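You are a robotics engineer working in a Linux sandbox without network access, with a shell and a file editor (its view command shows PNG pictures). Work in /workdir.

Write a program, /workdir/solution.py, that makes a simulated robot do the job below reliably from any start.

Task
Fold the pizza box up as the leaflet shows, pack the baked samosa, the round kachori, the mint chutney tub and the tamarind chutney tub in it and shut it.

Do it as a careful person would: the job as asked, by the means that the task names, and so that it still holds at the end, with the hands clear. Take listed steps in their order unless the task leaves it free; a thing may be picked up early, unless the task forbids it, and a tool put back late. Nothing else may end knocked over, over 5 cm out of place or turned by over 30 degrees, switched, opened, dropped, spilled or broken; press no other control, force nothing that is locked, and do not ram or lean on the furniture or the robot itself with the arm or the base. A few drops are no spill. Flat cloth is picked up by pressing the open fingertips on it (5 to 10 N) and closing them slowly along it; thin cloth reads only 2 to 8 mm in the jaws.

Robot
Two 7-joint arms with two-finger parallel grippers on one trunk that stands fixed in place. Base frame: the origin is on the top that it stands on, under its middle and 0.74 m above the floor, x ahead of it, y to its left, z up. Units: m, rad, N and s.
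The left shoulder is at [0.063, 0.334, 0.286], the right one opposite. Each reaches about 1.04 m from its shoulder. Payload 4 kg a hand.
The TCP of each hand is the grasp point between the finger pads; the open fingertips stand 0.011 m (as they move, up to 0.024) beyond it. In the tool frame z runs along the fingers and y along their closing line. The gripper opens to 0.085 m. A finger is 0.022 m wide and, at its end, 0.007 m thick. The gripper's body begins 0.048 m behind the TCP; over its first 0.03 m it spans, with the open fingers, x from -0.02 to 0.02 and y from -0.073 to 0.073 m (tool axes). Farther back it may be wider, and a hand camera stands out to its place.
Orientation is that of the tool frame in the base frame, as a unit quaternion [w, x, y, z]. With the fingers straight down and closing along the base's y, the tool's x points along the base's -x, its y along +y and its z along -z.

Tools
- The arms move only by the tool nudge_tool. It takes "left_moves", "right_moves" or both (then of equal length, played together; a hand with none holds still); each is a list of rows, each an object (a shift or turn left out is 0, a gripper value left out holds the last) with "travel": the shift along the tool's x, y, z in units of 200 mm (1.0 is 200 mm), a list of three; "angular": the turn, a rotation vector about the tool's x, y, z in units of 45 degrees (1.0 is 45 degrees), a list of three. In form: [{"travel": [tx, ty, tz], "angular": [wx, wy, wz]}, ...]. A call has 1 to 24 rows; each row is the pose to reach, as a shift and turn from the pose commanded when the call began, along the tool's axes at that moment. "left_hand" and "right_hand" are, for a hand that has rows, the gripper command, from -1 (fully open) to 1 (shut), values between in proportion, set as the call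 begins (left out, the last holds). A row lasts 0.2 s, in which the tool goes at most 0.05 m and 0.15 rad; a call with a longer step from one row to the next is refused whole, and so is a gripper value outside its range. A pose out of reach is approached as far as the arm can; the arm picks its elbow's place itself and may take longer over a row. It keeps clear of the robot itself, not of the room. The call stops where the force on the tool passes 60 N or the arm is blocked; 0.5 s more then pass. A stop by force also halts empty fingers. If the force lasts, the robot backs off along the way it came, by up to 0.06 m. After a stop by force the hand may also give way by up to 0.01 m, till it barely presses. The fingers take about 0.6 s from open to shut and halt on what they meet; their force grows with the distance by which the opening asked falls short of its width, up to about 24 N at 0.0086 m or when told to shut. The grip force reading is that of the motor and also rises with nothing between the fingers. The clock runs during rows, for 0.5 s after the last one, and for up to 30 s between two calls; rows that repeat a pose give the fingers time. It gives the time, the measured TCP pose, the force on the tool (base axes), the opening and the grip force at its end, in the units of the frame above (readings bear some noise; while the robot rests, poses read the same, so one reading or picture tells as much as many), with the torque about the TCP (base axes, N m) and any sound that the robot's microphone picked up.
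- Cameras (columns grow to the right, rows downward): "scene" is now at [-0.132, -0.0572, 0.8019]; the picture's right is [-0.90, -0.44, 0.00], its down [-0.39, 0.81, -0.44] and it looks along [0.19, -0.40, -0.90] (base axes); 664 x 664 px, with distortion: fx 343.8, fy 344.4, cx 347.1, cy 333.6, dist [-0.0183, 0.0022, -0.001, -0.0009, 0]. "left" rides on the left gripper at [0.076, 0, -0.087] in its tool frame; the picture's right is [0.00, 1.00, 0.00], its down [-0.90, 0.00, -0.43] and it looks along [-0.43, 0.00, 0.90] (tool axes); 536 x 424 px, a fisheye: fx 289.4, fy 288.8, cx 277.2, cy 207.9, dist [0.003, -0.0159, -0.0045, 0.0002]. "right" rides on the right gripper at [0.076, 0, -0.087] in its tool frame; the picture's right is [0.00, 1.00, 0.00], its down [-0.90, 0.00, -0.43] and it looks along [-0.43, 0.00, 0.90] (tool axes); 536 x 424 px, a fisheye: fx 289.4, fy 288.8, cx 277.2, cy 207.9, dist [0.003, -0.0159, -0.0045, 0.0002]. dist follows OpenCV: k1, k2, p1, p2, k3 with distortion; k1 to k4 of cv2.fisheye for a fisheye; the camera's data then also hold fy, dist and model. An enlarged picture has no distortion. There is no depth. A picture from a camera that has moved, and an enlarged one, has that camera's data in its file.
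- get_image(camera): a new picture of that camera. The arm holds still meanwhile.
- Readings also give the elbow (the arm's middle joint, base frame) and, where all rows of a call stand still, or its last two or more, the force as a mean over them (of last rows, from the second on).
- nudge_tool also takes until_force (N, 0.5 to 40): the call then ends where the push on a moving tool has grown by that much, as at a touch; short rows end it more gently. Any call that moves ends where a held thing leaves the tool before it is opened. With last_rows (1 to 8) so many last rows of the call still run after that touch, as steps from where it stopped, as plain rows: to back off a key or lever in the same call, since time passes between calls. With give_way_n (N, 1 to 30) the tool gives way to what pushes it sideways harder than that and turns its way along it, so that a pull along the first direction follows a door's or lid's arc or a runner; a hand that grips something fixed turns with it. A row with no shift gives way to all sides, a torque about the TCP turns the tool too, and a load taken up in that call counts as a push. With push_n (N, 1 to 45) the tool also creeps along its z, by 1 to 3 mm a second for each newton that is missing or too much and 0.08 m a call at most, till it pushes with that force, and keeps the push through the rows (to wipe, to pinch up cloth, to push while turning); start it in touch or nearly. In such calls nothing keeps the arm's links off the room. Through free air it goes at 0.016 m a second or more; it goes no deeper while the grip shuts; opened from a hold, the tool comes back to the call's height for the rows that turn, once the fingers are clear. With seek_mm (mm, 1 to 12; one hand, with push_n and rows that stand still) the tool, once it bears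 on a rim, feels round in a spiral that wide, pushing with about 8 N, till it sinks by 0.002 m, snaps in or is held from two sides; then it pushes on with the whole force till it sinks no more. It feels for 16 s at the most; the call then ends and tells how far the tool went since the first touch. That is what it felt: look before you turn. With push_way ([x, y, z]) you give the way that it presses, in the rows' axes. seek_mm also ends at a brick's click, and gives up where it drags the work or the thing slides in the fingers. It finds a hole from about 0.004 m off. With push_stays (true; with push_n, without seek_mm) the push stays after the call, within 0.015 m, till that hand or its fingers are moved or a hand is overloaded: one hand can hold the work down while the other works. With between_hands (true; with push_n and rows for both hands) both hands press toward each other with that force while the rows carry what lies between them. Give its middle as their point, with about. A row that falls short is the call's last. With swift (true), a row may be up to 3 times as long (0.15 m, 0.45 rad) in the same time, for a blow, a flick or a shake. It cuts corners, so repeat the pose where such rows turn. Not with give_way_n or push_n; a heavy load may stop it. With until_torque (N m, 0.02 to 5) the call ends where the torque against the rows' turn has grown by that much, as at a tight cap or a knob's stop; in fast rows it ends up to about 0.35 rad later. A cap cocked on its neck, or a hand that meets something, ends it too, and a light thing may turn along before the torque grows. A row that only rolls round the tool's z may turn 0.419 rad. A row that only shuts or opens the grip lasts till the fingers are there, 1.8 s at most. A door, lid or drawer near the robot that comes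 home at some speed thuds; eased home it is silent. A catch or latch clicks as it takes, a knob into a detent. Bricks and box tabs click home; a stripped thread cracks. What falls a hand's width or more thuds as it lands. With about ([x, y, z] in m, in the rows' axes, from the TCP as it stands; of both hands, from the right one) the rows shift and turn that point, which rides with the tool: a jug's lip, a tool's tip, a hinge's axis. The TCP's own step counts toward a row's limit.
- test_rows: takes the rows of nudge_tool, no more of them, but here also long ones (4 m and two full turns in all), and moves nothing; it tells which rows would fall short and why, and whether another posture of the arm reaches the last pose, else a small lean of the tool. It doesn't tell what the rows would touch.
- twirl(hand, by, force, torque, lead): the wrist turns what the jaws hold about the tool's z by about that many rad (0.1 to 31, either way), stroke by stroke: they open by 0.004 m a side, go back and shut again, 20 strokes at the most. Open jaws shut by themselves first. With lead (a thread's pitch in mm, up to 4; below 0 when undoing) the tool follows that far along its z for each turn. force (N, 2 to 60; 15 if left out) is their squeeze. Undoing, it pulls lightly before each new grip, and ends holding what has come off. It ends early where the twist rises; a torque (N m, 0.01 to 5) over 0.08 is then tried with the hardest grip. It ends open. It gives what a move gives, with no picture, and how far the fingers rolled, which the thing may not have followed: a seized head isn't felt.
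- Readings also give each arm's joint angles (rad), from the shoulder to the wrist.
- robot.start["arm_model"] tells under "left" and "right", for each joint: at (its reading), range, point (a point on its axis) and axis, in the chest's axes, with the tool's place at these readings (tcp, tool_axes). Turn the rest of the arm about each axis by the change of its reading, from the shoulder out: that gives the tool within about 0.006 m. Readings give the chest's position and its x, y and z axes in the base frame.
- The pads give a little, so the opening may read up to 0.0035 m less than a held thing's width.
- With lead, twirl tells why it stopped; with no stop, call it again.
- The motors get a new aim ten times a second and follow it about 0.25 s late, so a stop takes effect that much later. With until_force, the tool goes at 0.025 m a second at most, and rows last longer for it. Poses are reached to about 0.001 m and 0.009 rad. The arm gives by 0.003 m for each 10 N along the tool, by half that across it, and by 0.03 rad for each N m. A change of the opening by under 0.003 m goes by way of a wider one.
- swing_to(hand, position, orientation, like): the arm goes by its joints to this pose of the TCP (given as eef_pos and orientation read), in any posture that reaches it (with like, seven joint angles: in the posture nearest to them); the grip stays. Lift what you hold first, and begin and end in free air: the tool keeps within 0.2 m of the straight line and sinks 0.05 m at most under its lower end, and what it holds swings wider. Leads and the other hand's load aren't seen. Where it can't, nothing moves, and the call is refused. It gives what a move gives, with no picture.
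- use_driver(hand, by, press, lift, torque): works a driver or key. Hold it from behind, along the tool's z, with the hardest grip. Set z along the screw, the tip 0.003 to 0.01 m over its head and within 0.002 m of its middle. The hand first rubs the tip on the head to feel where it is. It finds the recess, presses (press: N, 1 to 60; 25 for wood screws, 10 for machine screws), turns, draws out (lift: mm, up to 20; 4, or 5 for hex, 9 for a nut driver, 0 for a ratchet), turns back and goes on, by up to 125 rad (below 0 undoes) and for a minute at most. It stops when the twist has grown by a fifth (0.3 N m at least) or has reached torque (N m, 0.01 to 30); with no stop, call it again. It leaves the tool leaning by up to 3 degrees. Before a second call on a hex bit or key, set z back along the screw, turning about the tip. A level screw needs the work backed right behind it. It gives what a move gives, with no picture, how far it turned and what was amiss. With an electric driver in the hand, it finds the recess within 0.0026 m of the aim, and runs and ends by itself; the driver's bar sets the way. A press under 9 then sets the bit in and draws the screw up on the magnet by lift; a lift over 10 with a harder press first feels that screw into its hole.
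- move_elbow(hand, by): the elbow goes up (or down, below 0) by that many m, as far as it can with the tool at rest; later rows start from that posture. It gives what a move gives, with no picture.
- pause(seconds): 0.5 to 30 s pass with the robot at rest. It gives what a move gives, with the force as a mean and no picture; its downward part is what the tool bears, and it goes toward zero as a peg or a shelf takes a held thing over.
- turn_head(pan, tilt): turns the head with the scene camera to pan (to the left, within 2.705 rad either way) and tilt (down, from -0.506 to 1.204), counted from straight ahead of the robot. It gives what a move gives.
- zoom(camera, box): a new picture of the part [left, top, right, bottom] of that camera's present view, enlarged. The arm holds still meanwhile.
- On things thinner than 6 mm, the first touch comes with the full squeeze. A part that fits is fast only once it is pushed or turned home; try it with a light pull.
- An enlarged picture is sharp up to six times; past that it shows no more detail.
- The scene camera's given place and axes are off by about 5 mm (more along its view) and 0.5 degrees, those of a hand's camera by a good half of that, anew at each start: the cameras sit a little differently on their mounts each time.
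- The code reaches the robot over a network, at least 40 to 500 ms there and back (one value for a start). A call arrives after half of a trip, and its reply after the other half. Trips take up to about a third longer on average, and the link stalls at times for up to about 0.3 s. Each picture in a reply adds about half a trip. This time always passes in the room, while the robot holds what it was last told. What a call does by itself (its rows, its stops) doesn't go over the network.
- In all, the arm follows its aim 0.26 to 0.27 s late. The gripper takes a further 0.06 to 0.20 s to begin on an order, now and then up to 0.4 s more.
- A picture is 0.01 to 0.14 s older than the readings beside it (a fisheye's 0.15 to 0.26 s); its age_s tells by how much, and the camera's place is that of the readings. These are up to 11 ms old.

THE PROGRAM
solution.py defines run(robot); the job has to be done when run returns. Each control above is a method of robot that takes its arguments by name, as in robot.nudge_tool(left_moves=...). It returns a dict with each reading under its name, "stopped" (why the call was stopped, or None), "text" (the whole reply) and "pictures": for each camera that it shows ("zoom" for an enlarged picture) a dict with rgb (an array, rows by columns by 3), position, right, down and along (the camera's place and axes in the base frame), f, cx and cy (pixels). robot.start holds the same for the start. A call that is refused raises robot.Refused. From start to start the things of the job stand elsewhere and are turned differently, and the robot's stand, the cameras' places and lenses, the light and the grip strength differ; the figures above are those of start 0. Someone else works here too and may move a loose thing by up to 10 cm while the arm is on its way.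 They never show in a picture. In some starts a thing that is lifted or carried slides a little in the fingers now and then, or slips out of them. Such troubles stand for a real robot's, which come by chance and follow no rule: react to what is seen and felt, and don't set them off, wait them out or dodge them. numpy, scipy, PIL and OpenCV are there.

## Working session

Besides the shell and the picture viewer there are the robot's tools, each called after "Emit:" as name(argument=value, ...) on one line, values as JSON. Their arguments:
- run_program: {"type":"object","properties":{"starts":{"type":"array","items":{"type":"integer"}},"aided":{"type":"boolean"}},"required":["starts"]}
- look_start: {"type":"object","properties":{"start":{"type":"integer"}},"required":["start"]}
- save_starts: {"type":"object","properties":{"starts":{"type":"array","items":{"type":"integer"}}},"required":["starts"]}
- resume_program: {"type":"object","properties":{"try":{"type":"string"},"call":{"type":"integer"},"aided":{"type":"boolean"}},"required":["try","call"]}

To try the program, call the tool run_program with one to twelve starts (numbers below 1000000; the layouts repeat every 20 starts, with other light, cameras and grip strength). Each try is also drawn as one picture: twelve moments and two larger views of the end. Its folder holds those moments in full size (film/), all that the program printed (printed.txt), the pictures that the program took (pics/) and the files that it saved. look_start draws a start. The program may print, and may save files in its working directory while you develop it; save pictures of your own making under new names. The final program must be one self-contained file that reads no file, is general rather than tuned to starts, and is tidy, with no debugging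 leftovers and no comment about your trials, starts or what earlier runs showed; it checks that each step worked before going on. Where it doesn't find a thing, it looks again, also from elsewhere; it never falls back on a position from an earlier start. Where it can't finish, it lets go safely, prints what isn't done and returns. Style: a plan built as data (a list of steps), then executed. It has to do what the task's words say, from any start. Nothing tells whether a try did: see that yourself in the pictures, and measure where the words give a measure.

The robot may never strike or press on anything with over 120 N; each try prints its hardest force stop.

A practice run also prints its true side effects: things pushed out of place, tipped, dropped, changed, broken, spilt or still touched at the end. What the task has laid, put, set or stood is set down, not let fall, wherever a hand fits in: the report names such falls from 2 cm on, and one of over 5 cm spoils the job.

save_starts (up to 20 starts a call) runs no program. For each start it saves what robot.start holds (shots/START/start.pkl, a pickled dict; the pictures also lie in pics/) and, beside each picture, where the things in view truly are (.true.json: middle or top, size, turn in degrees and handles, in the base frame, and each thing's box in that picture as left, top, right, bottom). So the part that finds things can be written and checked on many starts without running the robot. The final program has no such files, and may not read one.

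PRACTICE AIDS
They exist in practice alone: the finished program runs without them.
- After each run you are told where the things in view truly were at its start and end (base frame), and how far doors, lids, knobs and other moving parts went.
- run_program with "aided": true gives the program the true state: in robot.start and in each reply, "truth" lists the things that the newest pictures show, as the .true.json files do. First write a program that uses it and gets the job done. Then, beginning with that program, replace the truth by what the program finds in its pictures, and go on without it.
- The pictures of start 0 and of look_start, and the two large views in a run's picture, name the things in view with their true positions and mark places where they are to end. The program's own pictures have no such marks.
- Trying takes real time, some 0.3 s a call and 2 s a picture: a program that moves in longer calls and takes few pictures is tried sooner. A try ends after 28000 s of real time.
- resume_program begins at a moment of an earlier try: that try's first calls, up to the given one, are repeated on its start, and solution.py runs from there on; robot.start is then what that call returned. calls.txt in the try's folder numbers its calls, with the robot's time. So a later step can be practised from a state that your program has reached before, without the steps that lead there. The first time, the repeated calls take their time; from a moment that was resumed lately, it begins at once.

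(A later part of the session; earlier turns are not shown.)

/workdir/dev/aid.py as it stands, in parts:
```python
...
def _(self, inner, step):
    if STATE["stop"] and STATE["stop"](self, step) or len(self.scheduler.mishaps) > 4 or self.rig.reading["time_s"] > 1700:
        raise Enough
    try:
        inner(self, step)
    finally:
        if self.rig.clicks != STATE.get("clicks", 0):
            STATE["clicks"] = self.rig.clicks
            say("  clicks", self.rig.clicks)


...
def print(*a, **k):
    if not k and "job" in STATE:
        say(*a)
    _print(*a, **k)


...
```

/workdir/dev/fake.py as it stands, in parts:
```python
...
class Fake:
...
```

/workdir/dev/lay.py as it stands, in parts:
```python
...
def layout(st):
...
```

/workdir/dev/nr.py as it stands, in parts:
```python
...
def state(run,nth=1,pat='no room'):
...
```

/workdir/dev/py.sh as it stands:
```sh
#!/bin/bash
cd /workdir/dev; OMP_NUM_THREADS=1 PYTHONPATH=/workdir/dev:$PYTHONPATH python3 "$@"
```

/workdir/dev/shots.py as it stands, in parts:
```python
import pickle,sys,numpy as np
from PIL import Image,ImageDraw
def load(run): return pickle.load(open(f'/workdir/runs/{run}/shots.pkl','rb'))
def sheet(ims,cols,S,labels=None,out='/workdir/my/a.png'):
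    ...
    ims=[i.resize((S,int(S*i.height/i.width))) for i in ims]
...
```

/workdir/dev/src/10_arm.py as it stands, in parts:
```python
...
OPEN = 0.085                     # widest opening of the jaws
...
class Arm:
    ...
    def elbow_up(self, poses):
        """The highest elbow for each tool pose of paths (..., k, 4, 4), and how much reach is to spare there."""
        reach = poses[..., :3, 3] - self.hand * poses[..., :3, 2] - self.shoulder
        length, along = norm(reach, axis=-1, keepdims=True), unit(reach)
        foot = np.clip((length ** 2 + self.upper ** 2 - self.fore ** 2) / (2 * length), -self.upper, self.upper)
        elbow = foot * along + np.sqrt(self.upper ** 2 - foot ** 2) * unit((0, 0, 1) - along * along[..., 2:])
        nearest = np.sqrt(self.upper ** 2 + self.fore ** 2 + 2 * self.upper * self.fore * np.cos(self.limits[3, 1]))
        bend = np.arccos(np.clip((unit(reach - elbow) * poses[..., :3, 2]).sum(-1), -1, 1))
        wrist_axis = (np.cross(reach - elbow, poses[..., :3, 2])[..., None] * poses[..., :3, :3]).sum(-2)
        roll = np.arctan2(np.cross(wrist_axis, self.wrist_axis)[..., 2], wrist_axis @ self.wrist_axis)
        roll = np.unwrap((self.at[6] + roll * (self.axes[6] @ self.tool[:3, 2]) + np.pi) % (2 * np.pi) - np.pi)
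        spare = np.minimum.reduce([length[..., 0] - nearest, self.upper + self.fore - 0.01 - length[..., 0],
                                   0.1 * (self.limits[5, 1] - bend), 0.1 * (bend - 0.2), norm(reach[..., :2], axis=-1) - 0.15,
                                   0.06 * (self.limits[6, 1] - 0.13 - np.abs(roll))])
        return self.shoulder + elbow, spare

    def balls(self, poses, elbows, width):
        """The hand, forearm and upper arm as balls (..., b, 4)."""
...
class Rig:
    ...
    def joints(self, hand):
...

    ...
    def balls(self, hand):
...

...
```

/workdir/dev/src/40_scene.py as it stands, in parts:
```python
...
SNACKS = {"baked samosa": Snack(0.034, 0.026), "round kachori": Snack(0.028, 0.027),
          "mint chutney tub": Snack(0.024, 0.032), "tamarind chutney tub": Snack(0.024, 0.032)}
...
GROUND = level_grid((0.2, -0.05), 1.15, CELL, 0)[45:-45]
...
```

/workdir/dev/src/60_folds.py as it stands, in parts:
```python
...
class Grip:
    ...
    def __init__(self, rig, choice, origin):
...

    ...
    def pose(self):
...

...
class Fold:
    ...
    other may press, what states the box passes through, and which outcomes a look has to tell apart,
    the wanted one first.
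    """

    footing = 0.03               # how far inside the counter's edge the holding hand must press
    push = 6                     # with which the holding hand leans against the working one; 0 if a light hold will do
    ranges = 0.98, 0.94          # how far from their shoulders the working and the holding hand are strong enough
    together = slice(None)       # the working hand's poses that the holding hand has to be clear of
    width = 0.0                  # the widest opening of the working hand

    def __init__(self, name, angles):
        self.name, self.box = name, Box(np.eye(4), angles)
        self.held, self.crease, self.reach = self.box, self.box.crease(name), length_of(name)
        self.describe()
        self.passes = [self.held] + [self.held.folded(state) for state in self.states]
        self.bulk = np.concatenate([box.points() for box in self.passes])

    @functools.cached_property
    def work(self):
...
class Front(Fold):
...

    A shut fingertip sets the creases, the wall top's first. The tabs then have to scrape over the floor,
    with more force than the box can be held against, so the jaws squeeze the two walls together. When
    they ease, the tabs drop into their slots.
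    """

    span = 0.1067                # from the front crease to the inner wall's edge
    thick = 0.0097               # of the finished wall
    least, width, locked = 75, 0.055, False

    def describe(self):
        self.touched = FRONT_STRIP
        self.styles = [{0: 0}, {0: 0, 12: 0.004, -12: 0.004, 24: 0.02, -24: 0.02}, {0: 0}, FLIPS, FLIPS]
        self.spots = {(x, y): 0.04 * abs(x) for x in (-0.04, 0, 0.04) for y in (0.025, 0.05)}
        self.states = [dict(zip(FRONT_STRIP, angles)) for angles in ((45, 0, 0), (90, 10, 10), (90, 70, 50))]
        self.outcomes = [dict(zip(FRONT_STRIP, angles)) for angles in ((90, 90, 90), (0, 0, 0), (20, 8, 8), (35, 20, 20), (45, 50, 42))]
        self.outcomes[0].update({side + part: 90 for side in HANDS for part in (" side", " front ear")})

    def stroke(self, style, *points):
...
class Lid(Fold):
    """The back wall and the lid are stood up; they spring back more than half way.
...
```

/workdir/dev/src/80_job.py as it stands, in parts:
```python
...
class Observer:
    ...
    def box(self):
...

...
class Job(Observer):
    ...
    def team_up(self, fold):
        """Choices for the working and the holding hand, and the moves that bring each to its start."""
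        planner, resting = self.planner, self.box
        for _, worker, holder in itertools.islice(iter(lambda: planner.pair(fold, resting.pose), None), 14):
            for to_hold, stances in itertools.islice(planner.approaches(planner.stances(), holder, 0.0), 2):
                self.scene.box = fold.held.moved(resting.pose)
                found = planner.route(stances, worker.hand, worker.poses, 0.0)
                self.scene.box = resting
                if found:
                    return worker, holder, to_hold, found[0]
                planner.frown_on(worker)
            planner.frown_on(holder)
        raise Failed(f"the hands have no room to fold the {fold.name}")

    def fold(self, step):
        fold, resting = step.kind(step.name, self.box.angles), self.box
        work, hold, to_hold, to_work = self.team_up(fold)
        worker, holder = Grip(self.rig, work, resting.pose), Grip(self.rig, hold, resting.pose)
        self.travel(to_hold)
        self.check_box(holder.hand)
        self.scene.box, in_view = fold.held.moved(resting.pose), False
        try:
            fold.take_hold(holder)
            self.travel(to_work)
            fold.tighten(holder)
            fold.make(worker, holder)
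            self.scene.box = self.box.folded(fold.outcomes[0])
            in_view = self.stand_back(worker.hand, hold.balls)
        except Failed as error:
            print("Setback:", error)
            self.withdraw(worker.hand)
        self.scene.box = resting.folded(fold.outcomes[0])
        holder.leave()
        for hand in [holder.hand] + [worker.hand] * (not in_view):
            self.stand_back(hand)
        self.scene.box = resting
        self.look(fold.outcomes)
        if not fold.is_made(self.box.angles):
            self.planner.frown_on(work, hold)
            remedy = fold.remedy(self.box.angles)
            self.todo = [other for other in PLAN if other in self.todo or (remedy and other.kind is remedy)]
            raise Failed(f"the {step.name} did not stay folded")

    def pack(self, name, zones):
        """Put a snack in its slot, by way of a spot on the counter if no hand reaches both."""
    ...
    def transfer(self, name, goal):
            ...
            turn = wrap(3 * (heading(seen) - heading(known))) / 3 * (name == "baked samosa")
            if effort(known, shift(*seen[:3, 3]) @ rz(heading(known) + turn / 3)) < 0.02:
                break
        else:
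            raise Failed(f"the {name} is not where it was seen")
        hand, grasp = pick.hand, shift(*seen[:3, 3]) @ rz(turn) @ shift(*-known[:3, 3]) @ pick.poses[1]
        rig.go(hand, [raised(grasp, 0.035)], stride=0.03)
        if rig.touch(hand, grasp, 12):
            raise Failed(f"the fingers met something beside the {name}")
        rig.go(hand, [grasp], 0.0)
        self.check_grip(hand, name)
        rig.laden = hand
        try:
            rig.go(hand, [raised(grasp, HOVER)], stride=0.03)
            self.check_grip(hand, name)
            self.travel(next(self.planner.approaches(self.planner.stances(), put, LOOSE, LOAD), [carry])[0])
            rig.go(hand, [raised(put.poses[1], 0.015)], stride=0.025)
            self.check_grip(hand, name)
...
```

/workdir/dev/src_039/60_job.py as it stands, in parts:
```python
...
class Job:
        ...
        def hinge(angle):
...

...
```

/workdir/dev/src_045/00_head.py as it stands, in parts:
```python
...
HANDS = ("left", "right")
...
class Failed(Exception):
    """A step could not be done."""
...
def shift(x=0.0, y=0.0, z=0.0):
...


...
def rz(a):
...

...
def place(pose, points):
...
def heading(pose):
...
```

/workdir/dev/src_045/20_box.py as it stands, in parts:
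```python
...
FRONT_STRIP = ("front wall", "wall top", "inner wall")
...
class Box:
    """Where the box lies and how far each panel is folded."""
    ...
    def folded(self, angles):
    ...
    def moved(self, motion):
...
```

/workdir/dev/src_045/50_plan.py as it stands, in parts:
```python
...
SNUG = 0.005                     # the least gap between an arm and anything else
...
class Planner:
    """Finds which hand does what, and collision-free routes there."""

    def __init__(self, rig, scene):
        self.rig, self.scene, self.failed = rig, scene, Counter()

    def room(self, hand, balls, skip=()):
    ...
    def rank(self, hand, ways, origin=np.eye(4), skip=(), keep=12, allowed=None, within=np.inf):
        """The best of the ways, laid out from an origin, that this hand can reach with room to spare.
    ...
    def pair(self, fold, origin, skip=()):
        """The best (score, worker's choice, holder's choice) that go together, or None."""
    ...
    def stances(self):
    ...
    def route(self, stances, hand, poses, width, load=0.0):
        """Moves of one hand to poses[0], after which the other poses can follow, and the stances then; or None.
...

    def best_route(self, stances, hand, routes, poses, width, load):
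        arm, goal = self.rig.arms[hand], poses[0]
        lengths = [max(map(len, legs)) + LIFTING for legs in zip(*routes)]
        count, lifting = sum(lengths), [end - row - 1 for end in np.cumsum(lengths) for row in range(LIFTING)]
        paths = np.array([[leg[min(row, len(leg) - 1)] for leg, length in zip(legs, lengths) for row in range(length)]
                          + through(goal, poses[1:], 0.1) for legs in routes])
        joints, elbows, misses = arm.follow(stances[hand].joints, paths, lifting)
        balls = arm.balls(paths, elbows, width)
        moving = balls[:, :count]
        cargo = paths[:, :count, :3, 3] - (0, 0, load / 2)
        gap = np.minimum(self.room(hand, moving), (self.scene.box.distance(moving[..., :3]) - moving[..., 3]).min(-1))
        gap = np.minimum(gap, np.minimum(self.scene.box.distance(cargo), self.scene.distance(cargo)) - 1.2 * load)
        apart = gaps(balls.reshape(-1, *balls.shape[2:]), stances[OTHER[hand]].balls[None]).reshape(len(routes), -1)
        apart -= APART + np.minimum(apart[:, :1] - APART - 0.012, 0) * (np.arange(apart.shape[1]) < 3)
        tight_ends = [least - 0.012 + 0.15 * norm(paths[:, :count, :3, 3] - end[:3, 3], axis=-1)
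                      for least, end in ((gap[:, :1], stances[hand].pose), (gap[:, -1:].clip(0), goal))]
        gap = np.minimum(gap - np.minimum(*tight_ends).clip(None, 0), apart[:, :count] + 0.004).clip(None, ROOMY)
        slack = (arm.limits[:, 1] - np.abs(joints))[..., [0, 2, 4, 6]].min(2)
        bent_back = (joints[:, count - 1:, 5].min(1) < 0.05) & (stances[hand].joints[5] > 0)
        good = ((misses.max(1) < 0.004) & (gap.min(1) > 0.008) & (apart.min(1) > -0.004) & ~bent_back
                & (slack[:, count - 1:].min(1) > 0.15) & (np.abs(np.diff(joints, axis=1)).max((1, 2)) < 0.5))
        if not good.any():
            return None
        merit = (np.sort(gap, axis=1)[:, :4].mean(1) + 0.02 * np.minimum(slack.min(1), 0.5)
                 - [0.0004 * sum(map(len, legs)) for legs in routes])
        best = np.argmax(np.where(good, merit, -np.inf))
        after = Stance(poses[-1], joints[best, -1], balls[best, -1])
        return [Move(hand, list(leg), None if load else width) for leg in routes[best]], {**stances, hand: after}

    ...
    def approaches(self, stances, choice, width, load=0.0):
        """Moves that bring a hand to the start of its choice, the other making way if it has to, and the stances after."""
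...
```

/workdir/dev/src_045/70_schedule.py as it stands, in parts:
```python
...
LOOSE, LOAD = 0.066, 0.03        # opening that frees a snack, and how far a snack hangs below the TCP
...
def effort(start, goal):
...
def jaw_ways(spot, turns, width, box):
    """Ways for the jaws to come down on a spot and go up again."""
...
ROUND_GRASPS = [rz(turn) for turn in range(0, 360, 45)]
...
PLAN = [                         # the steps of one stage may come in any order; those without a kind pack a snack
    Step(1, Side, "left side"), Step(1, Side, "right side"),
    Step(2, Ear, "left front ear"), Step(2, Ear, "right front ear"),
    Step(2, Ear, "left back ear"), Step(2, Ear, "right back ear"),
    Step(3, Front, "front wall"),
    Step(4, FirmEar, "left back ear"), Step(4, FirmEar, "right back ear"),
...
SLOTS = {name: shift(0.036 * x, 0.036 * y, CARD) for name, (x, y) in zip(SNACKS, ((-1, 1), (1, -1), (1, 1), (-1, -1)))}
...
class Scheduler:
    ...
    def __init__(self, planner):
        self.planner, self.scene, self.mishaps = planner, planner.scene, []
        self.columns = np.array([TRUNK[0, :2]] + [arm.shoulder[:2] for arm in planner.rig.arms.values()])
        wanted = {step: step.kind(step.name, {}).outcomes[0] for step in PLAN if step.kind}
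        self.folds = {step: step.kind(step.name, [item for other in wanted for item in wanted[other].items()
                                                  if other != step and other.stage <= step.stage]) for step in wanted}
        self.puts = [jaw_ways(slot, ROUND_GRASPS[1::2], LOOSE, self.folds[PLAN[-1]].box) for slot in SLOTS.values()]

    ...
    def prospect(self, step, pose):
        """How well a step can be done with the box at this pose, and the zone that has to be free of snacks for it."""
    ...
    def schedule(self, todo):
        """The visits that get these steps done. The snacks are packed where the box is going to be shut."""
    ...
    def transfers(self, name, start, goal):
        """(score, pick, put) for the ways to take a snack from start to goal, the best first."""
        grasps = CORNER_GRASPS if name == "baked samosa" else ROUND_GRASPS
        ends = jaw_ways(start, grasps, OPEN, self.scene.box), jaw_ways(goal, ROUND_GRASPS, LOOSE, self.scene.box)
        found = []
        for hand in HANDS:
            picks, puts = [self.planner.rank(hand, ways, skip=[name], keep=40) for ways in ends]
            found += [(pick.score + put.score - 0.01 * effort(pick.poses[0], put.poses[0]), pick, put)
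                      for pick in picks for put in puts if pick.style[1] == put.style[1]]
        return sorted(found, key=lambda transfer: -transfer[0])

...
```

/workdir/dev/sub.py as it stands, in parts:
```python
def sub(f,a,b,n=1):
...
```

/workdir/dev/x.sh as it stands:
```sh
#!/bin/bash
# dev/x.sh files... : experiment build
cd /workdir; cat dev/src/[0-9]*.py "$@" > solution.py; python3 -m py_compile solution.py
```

```bash
cd /workdir/dev; cat > /tmp/ed.py <<'EOF'
from sub import sub
sub('10_arm.py', """        wrist_axis = (np.cross(reach - elbow, poses[..., :3, 2])[..., None] * poses[..., :3, :3]).sum(-2)
""", """        hinge = np.cross(reach - elbow, poses[..., :3, 2])
        bend -= 0.4 * ((hinge * np.cross((0, 0, 1), along)).sum(-1) < 0.02)
        wrist_axis = (hinge[..., None] * poses[..., :3, :3]).sum(-2)
""")
sub('10_arm.py', '''        """The highest elbow for each tool pose of paths (..., k, 4, 4), and how much reach is to spare there."""
''', '''        """The highest elbow for each tool pose of paths (..., k, 4, 4), and how much reach is to spare there.

        The wrist has to stay clear of being straight, the more so where it is bent upwards.
        """
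''')
sub('80_job.py', """        planner, resting = self.planner, self.box
        for _, worker""", """        planner, resting = Planner(self.rig, self.scene, self.planner.failed), self.box
        for _, worker""")
sub('50_plan.py', """    def __init__(self, rig, scene):
        self.rig, self.scene, self.failed = rig, scene, Counter()
""", """    def __init__(self, rig, scene, failed=()):
        self.rig, self.scene, self.failed = rig, scene, Counter(failed)
""")
sub('80_job.py', """            raise Failed(f"the {step.name} did not stay folded")
""", """            raise Failed(f"the {step.name} did not stay folded")
        self.scene.box = self.box.folded(fold.fixed)
""")
sub('60_folds.py', """    width = 0.0                  # the widest opening of the working hand
""", """    width = 0.0                  # the widest opening of the working hand
    fixed = {}                   # the angles at which the finished fold locks panels
""")
sub('60_folds.py', """        self.outcomes = [dict(zip(FRONT_STRIP, angles)) for angles in ((90, 90, 90), (0, 0, 0), (20, 8, 8), (35, 20, 20), (45, 50, 42))]
        self.outcomes[0].update({side + part: 90 for side in HANDS for part in (" side", " front ear")})
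""", """        self.outcomes = [self.fixed] + [dict(zip(FRONT_STRIP, angles)) for angles in ((0, 0, 0), (20, 8, 8), (35, 20, 20), (45, 50, 42))]
""")
sub('60_folds.py', """    least, width, locked = 75, 0.055, False
""", """    least, width, locked = 75, 0.055, False
    fixed = dict.fromkeys(FRONT_STRIP + ("left side", "left front ear", "right side", "right front ear"), 90)
""")
sub('70_schedule.py', """        self.planner, self.scene, self.mishaps = planner, planner.scene, []
""", """        self.planner, self.scene, self.mishaps, self.snags = planner, planner.scene, [], []
""")
sub('70_schedule.py', '''        """(score, pick, put) for the ways to take a snack from start to goal, the best first."""
''', '''        """(score, pick, put) for the ways to take a snack from start to goal, the best first.

        Picks count for less if their jaws close along a line on which the fingers have snagged.
        """
''')
sub('70_schedule.py', """            found += [(pick.score + put.score - 0.01 * effort(pick.poses[0], put.poses[0]), pick, put)
                      for pick in picks for put in puts if pick.style[1] == put.style[1]]
""", """            for pick in picks:
                score = pick.score - 0.05 * sum(abs(snag @ pick.poses[1][:3, 1]) > 0.8 for snag in self.snags)
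                found += [(score + put.score - 0.01 * effort(pick.poses[0], put.poses[0]), pick, put)
                          for put in puts if pick.style[1] == put.style[1]]
""")
sub('80_job.py', """            raise Failed(f"the fingers met something beside the {name}")
""", """            self.scheduler.snags.append(grasp[:3, 1])
            raise Failed(f"the fingers met something beside the {name}")
        self.scheduler.snags.clear()
""")
EOF
PYTHONPATH=. python3 /tmp/ed.py; sed -i 's/len(self.scheduler.mishaps) > 4 or self.rig.reading\["time_s"\] > 1700/len(self.scheduler.mishaps) > 7 or self.rig.reading["time_s"] > 2200/' aid.py; cd /workdir; dev/x.sh dev/aid.py; cd dev; cat > /tmp/v.py <<'EOF'
from nr import *
for run,n,st in (('045_start138',1,9),('045_start131',1,9)):
    job,l=state(run,n)
    print(job.scheduler.prospect(PLAN[9],job.box.pose)[0])
    v=job.scheduler.schedule(PLAN[9:])
    print([(len(x.legs),x.pose[:2,3],heading(x.pose),len(x.steps)) for x in v])
    job.scene.box=Box(v[0].pose,job.box.angles)
    try:
        r=job.team_up(Lid('back wall',job.box.angles));print(r[0].hand,r[0].style,r[0].score)
    except Failed as e: print(e)
EOF
./py.sh /tmp/v.py; (./py.sh fake.py 0 5 9 14 16 18 11 > /tmp/f1.txt 2>&1 &) ; ./py.sh fake.py 1 2 6 8 13 19 3 > /tmp/f2.txt 2>&1; sleep 20; cat /tmp/f1.txt /tmp/f2.txt | cut -c1-250
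```

```text
-1
[(1, array([ 0.5  , -0.362]), np.float64(39.59758329789917), 4), (1, array([ 0.484, -0.295]), np.float64(29.011194198527505), 5)]
the hands have no room to fold the back wall
0.06345072915248717
[(0, array([ 0.31 , -0.361]), np.float64(12.096576321992131), 4), (1, array([ 0.309, -0.32 ]), np.float64(11.069829120940565), 5)]
left (0, 24, -1, 25) 0.018580847714278228
start 0
The box is folded, packed and shut.
     ! ('survey/fold left front ear', 'room left clutter 0 ball 30 in make>go') -0.003
     ! ('survey/fold right front ear', 'room left clutter 1 ball 12 in make>go') 0.002
     ! ('survey/fold right front ear', 'snack left in make>go') -0.005
     ! ('survey/fold right front ear', 'room left clutter 1 ball 14 in make>go') -0.005
   time 934 calls 350 lifts 33 pics 90 cpu 68
start 5
The box is folded, packed and shut.
     ! ('survey/slide /stand_back right', 'swing in stand_back>travel') 0.0
   time 940 calls 336 lifts 40 pics 84 cpu 67
start 9
The box is folded, packed and shut.
     ! ('survey/fold right front ear', 'room left clutter 1 ball 12 in make>go') -0.004
     ! ('survey/fold right front ear', 'snack left in make>go') -0.007
     ! ('survey/fold right front ear', 'room left clutter 1 ball 14 in make>go') -0.007
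     ! ('survey/fold right back ear', 'room left clutter 1 ball 8 in land>go') -0.006
     ! ('survey/fold right back ear', 'snack left in land>go') -0.006
     ! ('survey/fold right back ear', 'room left clutter 1 ball 8 in pay>fold') -0.004
     ! ('survey/fold right back ear', 'snack left in pay>fold') -0.004
     ! ('survey/fold left back ear', 'room left clutter 1 ball 17 in make>go') -0.001
     ! ('survey/fold left back ear', 'snack left in make>go') -0.001
     ! ('survey/fold right wing', 'room left clutter 0 ball 29 in fold>travel') -0.01
     ! ('survey/fold right wing/stand_back right', 'far in run') -0.568
     ! ('survey/fold flap/stand_back right', 'far in run') -0.569
     ! ('survey/fold left wing', 'room left clutter 1 ball 12 in land>go') -0.007
     ! ('survey/fold left wing', 'snack left in land>go') -0.007
     ! ('survey/fold left wing', 'room left clutter 1 ball 12 in tighten>go') -0.007
     ! ('survey/fold left wing', 'snack left in tighten>go') -0.007
     ! ('survey/fold left wing', 'room left clutter 1 ball 12 in pay>fold') -0.004
     ! ('survey/fold left wing', 'snack left in pay>fold') -0.004
   time 970 calls 360 lifts 45 pics 90 cpu 85
start 14
Setback: the hands have no room to fold the right wing
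The box is folded, packed and shut.
     ! ('survey/fold flap/stand_back right', 'far in run') -0.566
   time 1002 calls 376 lifts 41 pics 98 cpu 79
start 16
The box is folded, packed and shut.
   time 902 calls 330 lifts 39 pics 82 cpu 60
start 18
The box is folded, packed and shut.
     ! ('survey/fold right back ear', 'room left clutter 0 ball 29 in make>go') -0.028
     ! ('survey/fold back wall', 'room right clutter 0 ball 23 in make>go') -0.015
   time 1015 calls 369 lifts 44 pics 88 cpu 69
start 11
Setback: the hands have no room to fold the right back ear
The box is folded, packed and shut.
     ! ('survey/calibrate ', 'room right clutter 0 ball 29 in reach>travel') -0.013
   time 1015 calls 356 lifts 41 pics 87 cpu 75
start 1
The box is folded, packed and shut.
     ! ('survey/transfer mint chutney tub', 'room left clutter 0 ball 29 in transfer>travel') -0.006
   time 786 calls 282 lifts 37 pics 70 cpu 46
start 2
The box is folded, packed and shut.
   time 807 calls 289 lifts 38 pics 70 cpu 42
start 6
Setback: there is no free spot for the baked samosa
The box is folded, packed and shut.
     ! ('survey/fold right back ear', 'room left clutter 0 ball 29 in make>go') -0.051
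   time 948 calls 373 lifts 26 pics 94 cpu 123
start 8
The box is folded, packed and shut.
     ! ('survey/fold lid/stand_back right', 'swing in stand_back>travel') 0.0
   time 935 calls 336 lifts 41 pics 86 cpu 55
start 13
Setback: there is no free spot for the tamarind chutney tub
Setback: no hand can slide the box
Setback: there is no free spot for the tamarind chutney tub
Setback: there is no free spot for the tamarind chutney tub
Setback: no hand can slide the box
Setback: there is no free spot for the tamarind chutney tub
Setback: there is no free spot for the tamarind chutney tub
Setback: there is no free spot for the tamarind chutney tub
Setback: no hand can slide the box
Setback: there is no free spot for the tamarind chutney tub
Setback: there is no free spot for the tamarind chutney tub
Setback: there is no free spot for the tamarind chutney tub
Setback: no hand can slide the box
Setback: there is no free spot for the tamarind chutney tub
Setback: there is no free spot for the tamarind chutney tub
Setback: there is no free spot for the tamarind chutney tub
Setback: no hand can slide the box
Setback: there is no free spot for the tamarind chutney tub
Setback: there is no free spot for the tamarind chutney tub
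Setback: no hand can slide the box
Setback: there is no free spot for the tamarind chutney tub
Stopped: there is no free spot for the tamarind chutney tub. Not done: pack the tamarind chutney tub, fold the lid
   time 1039 calls 393 lifts 57 pics 147 cpu 118
start 19
Setback: the hands have no room to fold the back wall
Setback: the hands have no room to fold the right wing
The box is folded, packed and shut.
     ! ('survey/fold right back ear', 'room left clutter 0 ball 29 in make>go') -0.046
   time 967 calls 357 lifts 42 pics 95 cpu 88
start 3
The box is folded, packed and shut.
     ! ('survey/fold right side', 'arms in make>go') 0.009
     ! ('survey/fold flap/stand_back right', 'swing in stand_back>travel') 0.0
   time 889 calls 313 lifts 30 pics 74 cpu 47
```

```bash
cd /workdir/dev; cat fake.py | head -120; ./py.sh fake.py 13 -v 2>&1 | cut -c1-200 | head -60
```

```text
# kinematic stand-in for the robot: checks code paths and planning without the simulator
from lay import *
import sys,traceback
class Fake:
    class Refused(Exception): pass
    def __init__(s,st):
        s.start=pickle.load(open(f'/workdir/shots/{st}/start.pkl','rb')); s.r=dict(s.start); s.job=None; s.calls=0; s.pics=0; s.lifts=0
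        s.rig=Rig(s); s.aim=dict(s.rig.aim); s.q={h:s.rig.joints(h) for h in HANDS}; s.w={h:OPEN for h in HANDS}; s.tag=''; s.worst={}
        for h in s.q: s.set(h,s.aim[h])
        s.start=dict(s.r)
    def warn(s,kind,v):
        kind+=' in '+'>'.join([f.name for f in traceback.extract_stack() if 'src' in f.filename][-5:-3])
        s.worst[s.tag,kind]=min(s.worst.get((s.tag,kind),9),round(float(v),3))
    def set(s,h,P):
        arm=s.rig.arms[h]
        q,e,m=arm.follow(s.q[h],np.array([[P,P]]));s.q[h]=q[0,-1];s.aim[h]=P
        if m[0,-1]>0.006: s.warn('miss '+h,-m[0,-1])
        x,y,z,w=Rotation.from_matrix(P[:3,:3]).as_quat()
        s.r.update({h+'_eef_pos':list(P[:3,3]),h+'_orientation':[w,x,y,z],h+'_joint angles':list(s.q[h]),h+'_elbow':list(e[0,-1]),h+'_grip_width':s.w[h]})
        if s.job:
            s.rig.reading=s.r;b=s.rig.balls(h);sc=s.job.scene
            g=gaps(b[None],s.rig.balls(OTHER[h])[None]).min()
            if g<0.012: s.warn('arms',g)
            g=s.job.planner.room(h,b,SNACKS)
            if g<0.002: s.warn('room %s clutter %d ball %d'%(h,(sc.clutter(b[:,:3])-b[:,3]).min()<0.002,np.argmin(gaps(b[:-2,None],np.r_[TRUNK,s.rig.arms[OTHER[h]].stub][None]))),g)
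            if 'transfer' not in s.tag:
                g=(sc.distance(b[:,:3])-b[:,3]).min()
                if g<0.002: s.warn('snack '+h,g)
    def nudge_tool(s,**k):
        stopped=None;s.calls+=1
        for h in HANDS:
            rows=k.get(h+'_moves')
            if not rows: continue
            assert len(rows)<=24
            if h+'_hand' in k:
                w=(1-k[h+'_hand'])*OPEN/2;s.w[h]=0.05 if w<0.001 and s.w[h]>0.08 and s.aim[h][2,3]<0.04 else w
            A=s.aim[h];last=A;F=np.zeros(3)
            for r in rows:
                P=A@frame(turn_of(np.array(r['angular'])*np.pi/4),np.array(r['travel'])*0.2)
                D=inv(last)@P
                assert norm(D[:3,3])<=0.0501 and norm(vector_of(D[:3,:3]))<=0.1501,(D,)
                if norm((P-last)[:2,3])>1e-4: F=-20*unit((P-last)[:3,3]*(1,1,0))
                s.set(h,P);last=P;s.r['time_s']+=0.2
            fn=[f.name for f in traceback.extract_stack()]
            s.r[h+'_ft_force']=[0,0,40.] if 'land' in fn or 'bear_down' in fn else list(F+(0,0,4))
        s.r['time_s']+=0.8
        return dict(s.r,stopped=stopped,text='click' if 'squeeze' in [f.name for f in traceback.extract_stack()] else '')
    def move_elbow(s,hand,by):
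        arm=s.rig.arms[hand];P=s.aim[hand];q=s.q[hand]
        for i in range(60):
            pose,pts,ax=arm.forward(q[None]);J=np.concatenate([np.cross(ax[0],pose[0,:3,3]-pts[0]),ax[0]],1).T
            n=np.linalg.svd(J)[2][-1];dz=np.cross(ax[0,:3],pts[0,3]-pts[0,:3])[:,2]@n[:3]
            q=arm.follow(q+np.clip(dz*3,-0.05,0.05)*n,np.array([[P]]))[0][0,0]
        s.q[hand]=q;s.set(hand,P);s.r['time_s']+=2;s.lifts+=1
        return dict(s.r,stopped=None,text='')
    def swing_to(s,hand,position,orientation,like):
        s.q[hand]=np.array(like);s.set(hand,s.aim[hand]);s.r['time_s']+=8;s.warn('swing',0);return dict(s.r,stopped=None,text='')
    def turn_head(s,**k): return dict(s.r,stopped=None,text='')
    def pause(s,seconds): s.r['time_s']+=seconds;return dict(s.r,stopped=None,text='')
    def get_image(s,camera): s.pics+=1;return dict(pictures={camera:s.start['pictures'][camera]})
rng=np.random.default_rng(0)
Grip.press=lambda self,*a,**k: self.go([self.aim()])
def fit_box(photos,box,outcomes=({},)): return Box(box.pose@shift(*rng.normal(size=2)*0.002)@rz(rng.normal()*0.7),{**box.angles,**outcomes[0]})
def agreement(*a): return 1
def has_moved(*a): return False
def refine(p,box,*a,**k): return box
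def spot_snacks(*a): return dict(F.job.scene.snacks)
def survey(self):
    sc,_=layout(ST);F.tag='survey'
    for hand in HANDS: self.travel([Move(hand,[raised(self.rig.aim[hand],max(0,HIGH-self.rig.aim[hand][2,3]))],0.0)])
    self.scene.to_wall,self.scene.wall=sc.to_wall,sc.wall
    n=len(list(self.sweep_hands(0.33,180)))
    self.scene.__dict__.update(sc.__dict__);F.job=self
    if VERBOSE: print('  survey',n,'photos',round(F.r['time_s']))
Job.survey=survey
import lay
for f in (fit_box,agreement,has_moved,refine,spot_snacks): setattr(lay,f.__name__,f)
def tagged(name):
    f=getattr(Job,name)
    def g(self,*a,**k):
        old=F.tag;F.tag=old+'/'+name+' '+' '.join(x if isinstance(x,str) else x.name for x in a if isinstance(x,(str,Step)));t=F.r['time_s'];c=time.process_time()
        try: return f(self,*a,**k)
        finally:
            if VERBOSE and name!='stand_back': print('  ',F.tag,'%.0f s cpu %.1f'%(F.r['time_s']-t,time.process_time()-c),place(inv(self.box.pose),a[1][:3,3]) if name=='transfer' else '')
            if name=='stand_back':
                p=(inv(self.box.pose)@self.rig.aim[a[0]])[:3,3]
                if norm(p[:2]-(0,0.07))>0.25: F.warn('far',-norm(p[:2]-(0,0.07)))
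            F.tag=old
    setattr(Job,name,g)
for n in('slide','fold','transfer','calibrate','stand_back'): tagged(n)
import inspect,collections,textwrap
src=textwrap.dedent(inspect.getsource(Planner.best_route)).replace("    if not good.any():","    WHY.append((hand,good.any(),np.c_[misses.max(1)>=0.004,gap.min(1)<=0.008,apart.min(1)<=-0.004,slack[:,count-1:].min(1)<=0.15,np.abs(np.diff(joints,axis=1)).max((1,2))>=0.5].mean(0).round(1),gap[:,0].max().round(3),gap[:,-1].max().round(3),apart[:,count-1:].min(1).max().round(3),stances[hand].pose[:3,3].round(2),goal[:3,3].round(2),stances[hand].joints.round(1),joints[np.argmin(misses.max(1)),count-1].round(1),culprit(self,hand,gap,misses,moving,routes,paths)))\n    if not good.any():")
def culprit(self,hand,gap,misses,moving,routes,paths):
    i=np.argmax(gap.min(1)-(misses.max(1)>0.004));k=np.argmin(gap[i]);b=moving[i,k]
    o={'scene':self.scene.distance(b[:,:3])-b[:,3],'box':self.scene.box.distance(b[:,:3])-b[:,3],'trunk':gaps(b[:-2,None],TRUNK[None])[:,0],'ostub':gaps(b[:-2,None],self.rig.arms[OTHER[hand]].stub[None])[:,0],'stub':gaps(b[:-10,None],self.rig.arms[hand].stub[None])[:,0]}
    n=min(o,key=lambda n:o[n].min());return f'route {i} row {k}/{sum(map(len,routes[i]))} at {paths[i,k,:3,3].round(2)} gap {gap[i,k]:.3f} {n} ball {o[n].argmin()} {o[n].min():.3f}'
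lay.culprit=culprit
lay.WHY=WHY=[];exec(src,lay.__dict__);Planner.best_route=lay.best_route
def explain(name):
    f=getattr(Job,name)
    def g(self,*a,**k):
        WHY.clear();r=None
        try: r=f(self,*a,**k);return r
        finally:
            if (not r or len(WHY)>30) and VERBOSE:
                print('      why',F.tag,name,len(WHY),'[miss gap apart slack jump] gap0 gapN apartN')
                for w in [w for w in WHY if not w[1]][:60:10]: print('        ',*w,flush=True)
    setattr(Job,name,g)
for n in('reach','plan_transfer','team_up'): explain(n)
SETB=[a for a in sys.argv if a.startswith('-s')]
if SETB: lay.SETBACKS=int(SETB[0][2:])
VERBOSE='-v' in sys.argv
for ST in [int(a) for a in sys.argv[1:] if a[0]!='-']:
    F=Fake(ST);print('start',ST,flush=True);c=time.process_time()
    run(F)
    for k,v in F.worst.items(): print('     !',k,v)
    print('   time',round(F.r['time_s']),'calls',F.calls,'lifts',F.lifts,'pics',F.pics,'cpu %.0f'%(time.process_time()-c),flush=True)
start 13
  survey 8 photos 39
   survey/transfer baked samosa 23 s cpu 0.9 [ 0.016 -0.36   0.   ]
   survey/slide  24 s cpu 1.0 
   survey/calibrate  26 s cpu 1.1 
      why survey/fold left side team_up 37 [miss gap apart slack jump] gap0 gapN apartN
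         left False [0.5 0.9 0.8 0.5 0. ] 0.03 0.02 0.016 [ 0.25 -0.32  0.29] [ 0.26 -0.3   0.1 ] [1.3 0.8 0.1 0.7 0.  1.4 2. ] [ 1.7  0.8  0.4  1.6  0.5  0.3 -1.3] route 14 row 30/31 at [ 0.26 -0.3  
         left False [0.5 0.8 0.6 0.5 0. ] 0.03 0.02 0.016 [ 0.25 -0.32  0.29] [ 0.26 -0.3   0.1 ] [1.3 0.8 0.1 0.7 0.  1.4 2. ] [ 1.6  0.8  0.3  1.6  0.7  0.4 -1.4] route 10 row 38/30 at [ 0.26 -0.3  
         left False [0.5 1.  0.4 0.5 0. ] 0.03 0.026 0.063 [ 0.25 -0.32  0.29] [ 0.28 -0.3   0.1 ] [1.3 0.8 0.1 0.7 0.  1.4 2. ] [ 1.5  0.9  0.   1.8  1.9  0.7 -2.6] route 6 row 57/28 at [ 0.28 -0.3  
   survey/fold left side 50 s cpu 6.7 
   survey/fold right side 41 s cpu 1.4 
   survey/fold left front ear 46 s cpu 2.7 
   survey/fold right front ear 29 s cpu 1.4 
   survey/fold left back ear 27 s cpu 1.3 
   survey/fold right back ear 31 s cpu 1.4 
   survey/slide  16 s cpu 0.7 
   survey/fold front wall 77 s cpu 2.2 
   survey/fold left back ear 35 s cpu 1.4 
   survey/fold right back ear 40 s cpu 1.4 
   survey/fold back wall 36 s cpu 1.3 
   survey/fold left wing 45 s cpu 1.7 
   survey/fold right wing 39 s cpu 1.5 
   survey/fold flap 43 s cpu 1.6 
   survey/transfer baked samosa 27 s cpu 1.1 [-0.036  0.036  0.003]
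   survey/transfer round kachori 18 s cpu 0.7 [ 0.036 -0.036  0.003]
   survey/transfer mint chutney tub 19 s cpu 0.7 [0.036 0.036 0.003]
      why survey plan_transfer 0 [miss gap apart slack jump] gap0 gapN apartN
Setback: there is no free spot for the tamarind chutney tub
   survey/slide  15 s cpu 0.6 
      why survey plan_transfer 0 [miss gap apart slack jump] gap0 gapN apartN
Setback: there is no free spot for the tamarind chutney tub
   survey/slide  18 s cpu 0.7 
      why survey plan_transfer 0 [miss gap apart slack jump] gap0 gapN apartN
Setback: there is no free spot for the tamarind chutney tub
   survey/slide  17 s cpu 0.7 
      why survey plan_transfer 0 [miss gap apart slack jump] gap0 gapN apartN
Setback: there is no free spot for the tamarind chutney tub
   survey/slide  17 s cpu 0.7 
      why survey plan_transfer 0 [miss gap apart slack jump] gap0 gapN apartN
Setback: there is no free spot for the tamarind chutney tub
   survey/slide  13 s cpu 0.5 
      why survey plan_transfer 0 [miss gap apart slack jump] gap0 gapN apartN
Setback: there is no free spot for the tamarind chutney tub
   survey/slide  15 s cpu 0.6 
      why survey plan_transfer 0 [miss gap apart slack jump] gap0 gapN apartN
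Setback: there is no free spot for the tamarind chutney tub
      why survey/slide  reach 0 [miss gap apart slack jump] gap0 gapN apartN
   survey/slide  0 s cpu 0.0 
Setback: no hand can slide the box
      why survey/slide  reach 0 [miss gap apart slack jump] gap0 gapN apartN
   survey/slide  0 s cpu 0.0 
Setback: no hand can slide the box
   survey/slide  15 s cpu 0.6 
      why survey plan_transfer 0 [miss gap apart slack jump] gap0 gapN apartN
Setback: there is no free spot for the tamarind chutney tub
   survey/slide  17 s cpu 0.7 
      why survey plan_transfer 0 [miss gap apart slack jump] gap0 gapN apartN
Setback: there is no free spot for the tamarind chutney tub
   survey/slide  13 s cpu 0.5 
      why survey plan_transfer 0 [miss gap apart slack jump] gap0 gapN apartN
```

```bash
cd /workdir/dev; cat > /tmp/v.py <<'EOF'
from nr import *
import textwrap, dat
src=open('/workdir/dev/src/50_plan.py').read()
i=src.index('    def best_route'); j=src.index('        if not good.any():')
body=textwrap.dedent(src[i:j])+'''    DIAG.append(dict(miss=(misses.max(1)<0.004), gap=gap.min(1)>0.008, apart=apart.min(1)>-0.004, bent=~bent_back, slack=slack[:,count-1:].min(1)>0.15, jump=np.abs(np.diff(joints,axis=1)).max((1,2))<0.5, misses=misses, joints=joints, count=count, gaps=gap, aparts=apart))
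'''
DIAG=[]
g=dict(vars(dat)); g['DIAG']=DIAG
exec(body,g)
diag=g['best_route']
job,l=state('045_start138',1)
job.scene.box=Box(shift(0.5,-0.362)@rz(39.6),job.box.angles)
step=PLAN[9];fold=step.kind(step.name,job.box.angles);pl=job.planner;resting=job.box
p=pl.pair(fold,resting.pose,SNACKS);print(p and p[0])
p=pl.pair(fold,resting.pose);print(p and p[0])
s,w,h=pl.pair(fold,resting.pose,SNACKS);ap=next(pl.approaches(pl.stances(),h,0.0))
job.scene.box=fold.held.moved(resting.pose)
pl.best_route=lambda *a: diag(pl,*a)
pl.route(ap[1],w.hand,w.poses,0.0)
print(w.hand,w.style,'start',ap[1][w.hand].joints, ap[1][w.hand].pose[:3,3], 'goal', w.poses[0][:3,3])
for d in DIAG:
    print({k:int(d[k].sum()) for k in ('miss','gap','apart','bent','slack','jump')}, len(d['miss']))
d=DIAG[0];k=np.argmax(sum(d[k].astype(int) for k in ('miss','gap','apart','bent','slack','jump')));print({kk:d[kk][k] for kk in ('miss','gap','apart','bent','slack','jump')})
print(np.c_[d['joints'][k,d['count']-1:],d['misses'][k,d['count']-1:],d['aparts'][k,d['count']-1:]])
arm=job.rig.arms[w.hand]
print(arm.elbow_up(w.poses[None]))
EOF
./py.sh /tmp/v.py
```

```text
0.0805254727471592
0.0805254727471592
left (-0.04, -24, -1, 35) start [-0.23  0.17  0.48  1.57 -0.08  1.42  2.28] [0.37  0.552 0.343] goal [ 0.277 -0.035  0.106]
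{'miss': 5, 'gap': 5, 'apart': 16, 'bent': 8, 'slack': 8, 'jump': 11} 16
{'miss': 6, 'gap': 8, 'apart': 20, 'bent': 10, 'slack': 10, 'jump': 11} 20
{'miss': 8, 'gap': 5, 'apart': 16, 'bent': 7, 'slack': 8, 'jump': 11} 16
{'miss': np.True_, 'gap': np.True_, 'apart': np.True_, 'bent': np.False_, 'slack': np.True_, 'jump': np.True_}
[[ 1.318  0.639  0.021  1.772  0.454  0.961 -0.726  0.     0.127]
 [ 1.339  0.796  0.052  1.812  0.5    0.777 -0.822  0.     0.12 ]
 [ 1.412  0.751  0.118  1.93   0.587  0.633 -0.926  0.     0.143]
 [ 1.519  0.722  0.225  2.044  0.698  0.484 -1.063  0.     0.168]
 [ 1.68   0.723  0.4    2.155  0.84   0.315 -1.243  0.     0.196]
 [ 1.922  0.794  0.692  2.264  0.991  0.084 -1.451  0.     0.224]
 [ 2.172  0.986  1.035  2.366  0.999 -0.229 -1.541  0.     0.241]
 [ 2.295  1.165  1.2    2.457  0.854 -0.45  -1.486  0.     0.255]
 [ 2.202  0.909  1.161  2.332  1.082 -0.211 -1.527  0.     0.213]
 [ 1.871  0.556  0.691  2.177  1.239  0.256 -1.499  0.003  0.18 ]
 [ 1.603  0.447  0.39   1.986  1.004  0.477 -1.126  0.     0.158]
 [ 1.444  0.482  0.268  1.762  0.831  0.578 -0.858  0.     0.13 ]
 [ 1.327  0.549  0.181  1.512  0.7    0.694 -0.642  0.     0.104]
 [ 1.241  0.697  0.13   1.241  0.622  0.772 -0.507  0.     0.083]
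 [ 1.171  0.875  0.079  0.894  0.556  0.902 -0.368  0.     0.038]
 [ 1.259  0.684  0.149  1.308  0.642  0.729 -0.55   0.     0.082]
 [ 1.384  0.536  0.237  1.625  0.747  0.619 -0.735  0.     0.116]
 [ 1.545  0.408  0.335  1.895  0.883  0.56  -0.949  0.     0.15 ]
 [ 1.73   0.289  0.411  2.131  1.034  0.568 -1.194  0.     0.191]]
(array([[[0.126, 0.088, 0.623],
        [0.139, 0.04 , 0.58 ],
        [0.075, 0.042, 0.592],
        [0.104, 0.159, 0.668],
        [0.136, 0.124, 0.645],
        [0.194, 0.036, 0.555],
        [0.08 , 0.215, 0.69 ]]]), array([[0.077, 0.059, 0.014, 0.043, 0.055, 0.061, 0.048]]))
```

```bash
cd /workdir/dev; cat > /tmp/ed.py <<'EOF'
from sub import sub
sub('50_plan.py', """        bent_back = (joints[:, count - 1:, 5].min(1) < 0.05) & (stances[hand].joints[5] > 0)
""", """        bent_back = (joints[:, [count - 1, -1], 5].min(1) < 0.05) & (stances[hand].joints[5] > 0)
""")
sub('50_plan.py', """        merit = (np.sort(gap, axis=1)[:, :4].mean(1) + 0.02 * np.minimum(slack.min(1), 0.5)
""", """        merit = (np.sort(gap, axis=1)[:, :4].mean(1) + 0.02 * np.minimum(slack.min(1), 0.5) + 0.03 * joints[:, count:, 5].min(1, initial=0)
""")
EOF
PYTHONPATH=. python3 /tmp/ed.py; cat > /tmp/v.py <<'EOF'
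import sys
sys.argv=['x','-s0']
exec(open('/workdir/dev/fake.py').read())
ST=13;F=Fake(13);run(F);job=F.job
name='tamarind chutney tub';sc=job.scene;S=job.scheduler
print('box',sc.box.pose[:2,3],heading(sc.box.pose),'edge',sc.edge,{k:v[:2,3] for k,v in sc.snacks.items()})
print('rel',place(inv(sc.box.pose),sc.snacks[name][:3,3]))
slot=sc.box.pose@SLOTS[name]
for w,n in ((jaw_ways(sc.snacks[name],ROUND_GRASPS,OPEN,sc.box),'pick'),(jaw_ways(slot,ROUND_GRASPS,LOOSE,sc.box),'put')):
    for h in HANDS:
        el,sp=job.rig.arms[h].elbow_up(w.poses);sp=sp.min(1)
        b=job.rig.arms[h].balls(w.poses,el,w.width)
        room=job.planner.room(h,b,[name]).min(1)
        print(n,h,len(job.planner.rank(h,w,skip=[name],keep=40)),'reach',(sp>0.005).sum(),'wayroom',(w.room>SNUG).sum(),'room',(room>SNUG).sum(),'of',len(sp))
EOF
./py.sh /tmp/v.py 2>&1 | tail -9
```

```text
Setback: there is no free spot for the tamarind chutney tub
Stopped: there is no free spot for the tamarind chutney tub. Not done: pack the tamarind chutney tub, fold the lid
box [ 0.344 -0.195] 179.11269789259632 edge -0.405 {'mint chutney tub': array([ 0.307, -0.23 ]), 'tamarind chutney tub': array([0.164, 0.242]), 'baked samosa': array([ 0.379, -0.231]), 'round kachori': array([ 0.308, -0.158])}
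rel [ 0.187 -0.434  0.   ]
pick left 0 reach 3 wayroom 40 room 0 of 40
pick right 0 reach 33 wayroom 40 room 0 of 40
put left 6 reach 31 wayroom 12 room 16 of 40
put right 5 reach 26 wayroom 12 room 16 of 40
```

```bash
cd /workdir/dev; cat lay.py | tail -32; cat > /tmp/v.py <<'EOF'
from lay import *
sc,_=layout(13)
print({k:v[:2,3] for k,v in sc.snacks.items()})
p=sc.snacks['tamarind chutney tub'][:3,3]
G=GROUND;m=norm(G[...,:2]-p[:2],axis=-1)<0.12
idx=np.argwhere(m);(i0,j0),(i1,j1)=idx.min(0),idx.max(0)
np.set_printoptions(linewidth=250)
print(G[i0,j0],G[i1,j1]);print((sc.heights[i0:i1+1,j0:j1+1]*100).round().astype(int))
EOF
./py.sh /tmp/v.py; ls ../shots/13/pics 2>/dev/null; ls ../shots/13
```

```text
LIKE={4:2,7:2,13:2,8:1,10:1,12:17,15:1,9:0,16:14,19:6}
class R: pass
def truth_of(st):
    return {t['name']:t for f in glob.glob(f'/workdir/shots/{st}/pics/*.true.json') for t in json.load(open(f))['things']}
def layout(st):
    d=dict(SC[LIKE.get(st,st)]);sc=Scene();sc.__dict__.update(d);sc.box=Box(d['box']);sc.snacks=dict(d['snacks'])
    H=sc.heights.copy()
    if st in LIKE:
        T=truth_of(st);b=T['pizza box'];sc.box=Box(shift(*b['centre'][:2])@rz(b['yaw']))
        for n in SNACKS:
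            if n in T: sc.snacks[n]=shift(*T[n]['centre'][:2])@rz(T[n].get('yaw',0))
            else: print('no truth for',n,st)
        H[sc.box.distance(GROUND)<0.02]=0
    sc.fill(H)
    r=R();r.start=pickle.load(open(f'/workdir/shots/{st%20}/start.pkl','rb'))
    return sc,Rig(r)
def px(p,k=3): return np.round(((np.asarray(p)[...,:2]-GROUND[0,0,:2])/CELL*k+1))[...,::-1].astype(np.int32)
def base_im(sc,k=3):
    im=cv2.applyColorMap(np.uint8(sc.heights/0.3*255),cv2.COLORMAP_JET)[...,::-1].copy();im[sc.heights==0]=(90,90,90)
    w=GROUND@sc.to_wall;im[w<sc.edge]=(20,20,20);im[w>sc.wall]=(230,230,230);im=cv2.resize(im,None,fx=k,fy=k,interpolation=cv2.INTER_NEAREST)
    for c in((0.06,0.33),(0.06,-0.33),(-0.03,0)): cv2.circle(im,tuple(px(c,k)),int(4.7*k),(255,255,255),1)
    return im
def draw_box(im,b,col,k=3):
    for pose,bd in zip(b.panels().values(),BORDERS): cv2.polylines(im,[px(place(pose,bd),k)],True,col,1)
def draw_snacks(im,sn,k=3,fill=-1):
    for n,p in sn.items(): cv2.circle(im,tuple(px(p[:3,3],k)),int(2.7*k),{'b':(255,120,0),'r':(255,220,0),'m':(0,255,0),'t':(255,0,0)}[n[0]],fill)
SEQ=[(Side,'left side'),(Side,'right side')]+[(Ear,f'{s} {e} ear') for e in('front','back') for s in('left','right')]+[(Front,'front wall'),(FirmEar,'left back ear'),(FirmEar,'right back ear'),(Lid,'back wall'),(Wing,'left wing'),(Wing,'right wing'),(LidFlap,'flap'),(Shut,'lid')]
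def folds():
    a={};out=[]
    for K,n in SEQ:
        f=K(n,a);out.append(f);a={**a,**f.outcomes[0]}
    return out
{'mint chutney tub': array([0.227, 0.092]), 'tamarind chutney tub': array([0.164, 0.242]), 'baked samosa': array([ 0.245, -0.006]), 'round kachori': array([0.119, 0.114])}
[0.05 0.13 0.  ] [0.28 0.36 0.  ]
[[ 0  0  0  0  0  0  0  0  0  0  0  0  0  0  0  0  0  0  0  0  0  0  0  0]
 [ 0  0  0  0  0  0  0  0  0  0  0  0  0  0  0  0  0  0  0  0  0  0  0  0]
 [ 0  0  0  0  0  0  0  0  0  0  0  0  0  0  0  0  0  0  0  0  0  0  0  0]
 [ 0  0  0  0  0  0  0  0  0  0  0  0  0  0  0  0  0  0  0  0  0  0  0  0]
 [ 0  0  0  0  0  0  0  0  0  0  0  0  0  0  0  0  0  0  0  0  0  0  0  0]
 [ 0  0  0  0  0  0  0  0  0  0  0  0  0  0  0  0  0  0  0  0  0  0  0  0]
 [ 0  0  0  0  0  0  0  0  0  0  0  0  0  0  0  0  0  0  0  0  0  0  2  2]
 [ 0  0  0  0  0  0  0  0  0  0  0  0  0  0  0  0  0  0  0  0  1  3  3  2]
 [ 0  0  0  0  0  0  0  0  0  0  0  0  0  0  0  0  0  0  0  0  4  4  3  3]
 [ 0  0  0  0  0  0  0  0  0  0  0  0  0  0  0  0  0  0  0  0  4  4  5  5]
 [ 0  0  0  0  0  0  0  0  0  0  0  0  0  0  0  0  0  0  0  0  9  9  7  6]
 [ 0  0  0  0  0  0  0  0  5  5  9  9  8  8  8  8  8  8 10 10 10  9  8  8]
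 [ 0  0  0  0  0  0  0  0  7  7 11 11 11  9  9  9  9 11 11 11 10 10 10 11]
 [ 0  0  0  0  0  0  0  0  8 10 12 12 11 10 10 10 12 12 12 11 11 11 11 12]
 [ 0  0  0  0  0  0  0  0  8 10 12 12 11 10 10 10 12 12 12 11 11 11 11 12]
 [ 0  0  0  0  0  0  0  0  8  8  8 11 11 10 10 10 12 12 12 11 10 10 10 12]
 [ 0  0  0  0  0  0  0  0  6  6  6  6  9  9  8  8  8 10 10  9  9  7  7  7]
 [ 0  0  0  0  0  0  0  0  0  4  4  4  4  6  6  5  5  5  8  8  7  6  5  4]
 [ 0  0  0  0  0  0  0  0  0  0  0  0  0  0  0  0  0  0  0  0  5  5  0  0]
 [ 0  0  0  0  0  0  0  0  0  0  0  0  0  0  0  0  0  0  0  0  0  0  0  0]
 [ 0  0  0  0  0  0  0  0  0  0  0  0  0  0  0  0  0  0  0  0  0  0  0  0]
 [ 0  0  0  0  0  0  0  0  0  0  0  0  0  0  0  0  0  0  0  0  0  0  0  0]
 [ 0  0  0  0  0  0  0  0  0  0  0  0  0  0  0  0  0  0  0  2  2  0  0  0]
 [ 0  0  0  0  0  0  0  0  0  0  0  0  0  0  0  0  0  0  3  3  3  2  0  0]]
000_left.json
000_left.png
000_left.true.json
000_right.json
000_right.png
000_right.true.json
000_scene.json
000_scene.png
000_scene.true.json
pics
start.pkl
```

```bash
cd /workdir; dev/x.sh dev/aid.py; cp -r dev/src dev/src_049
```

```text
(no output)
```

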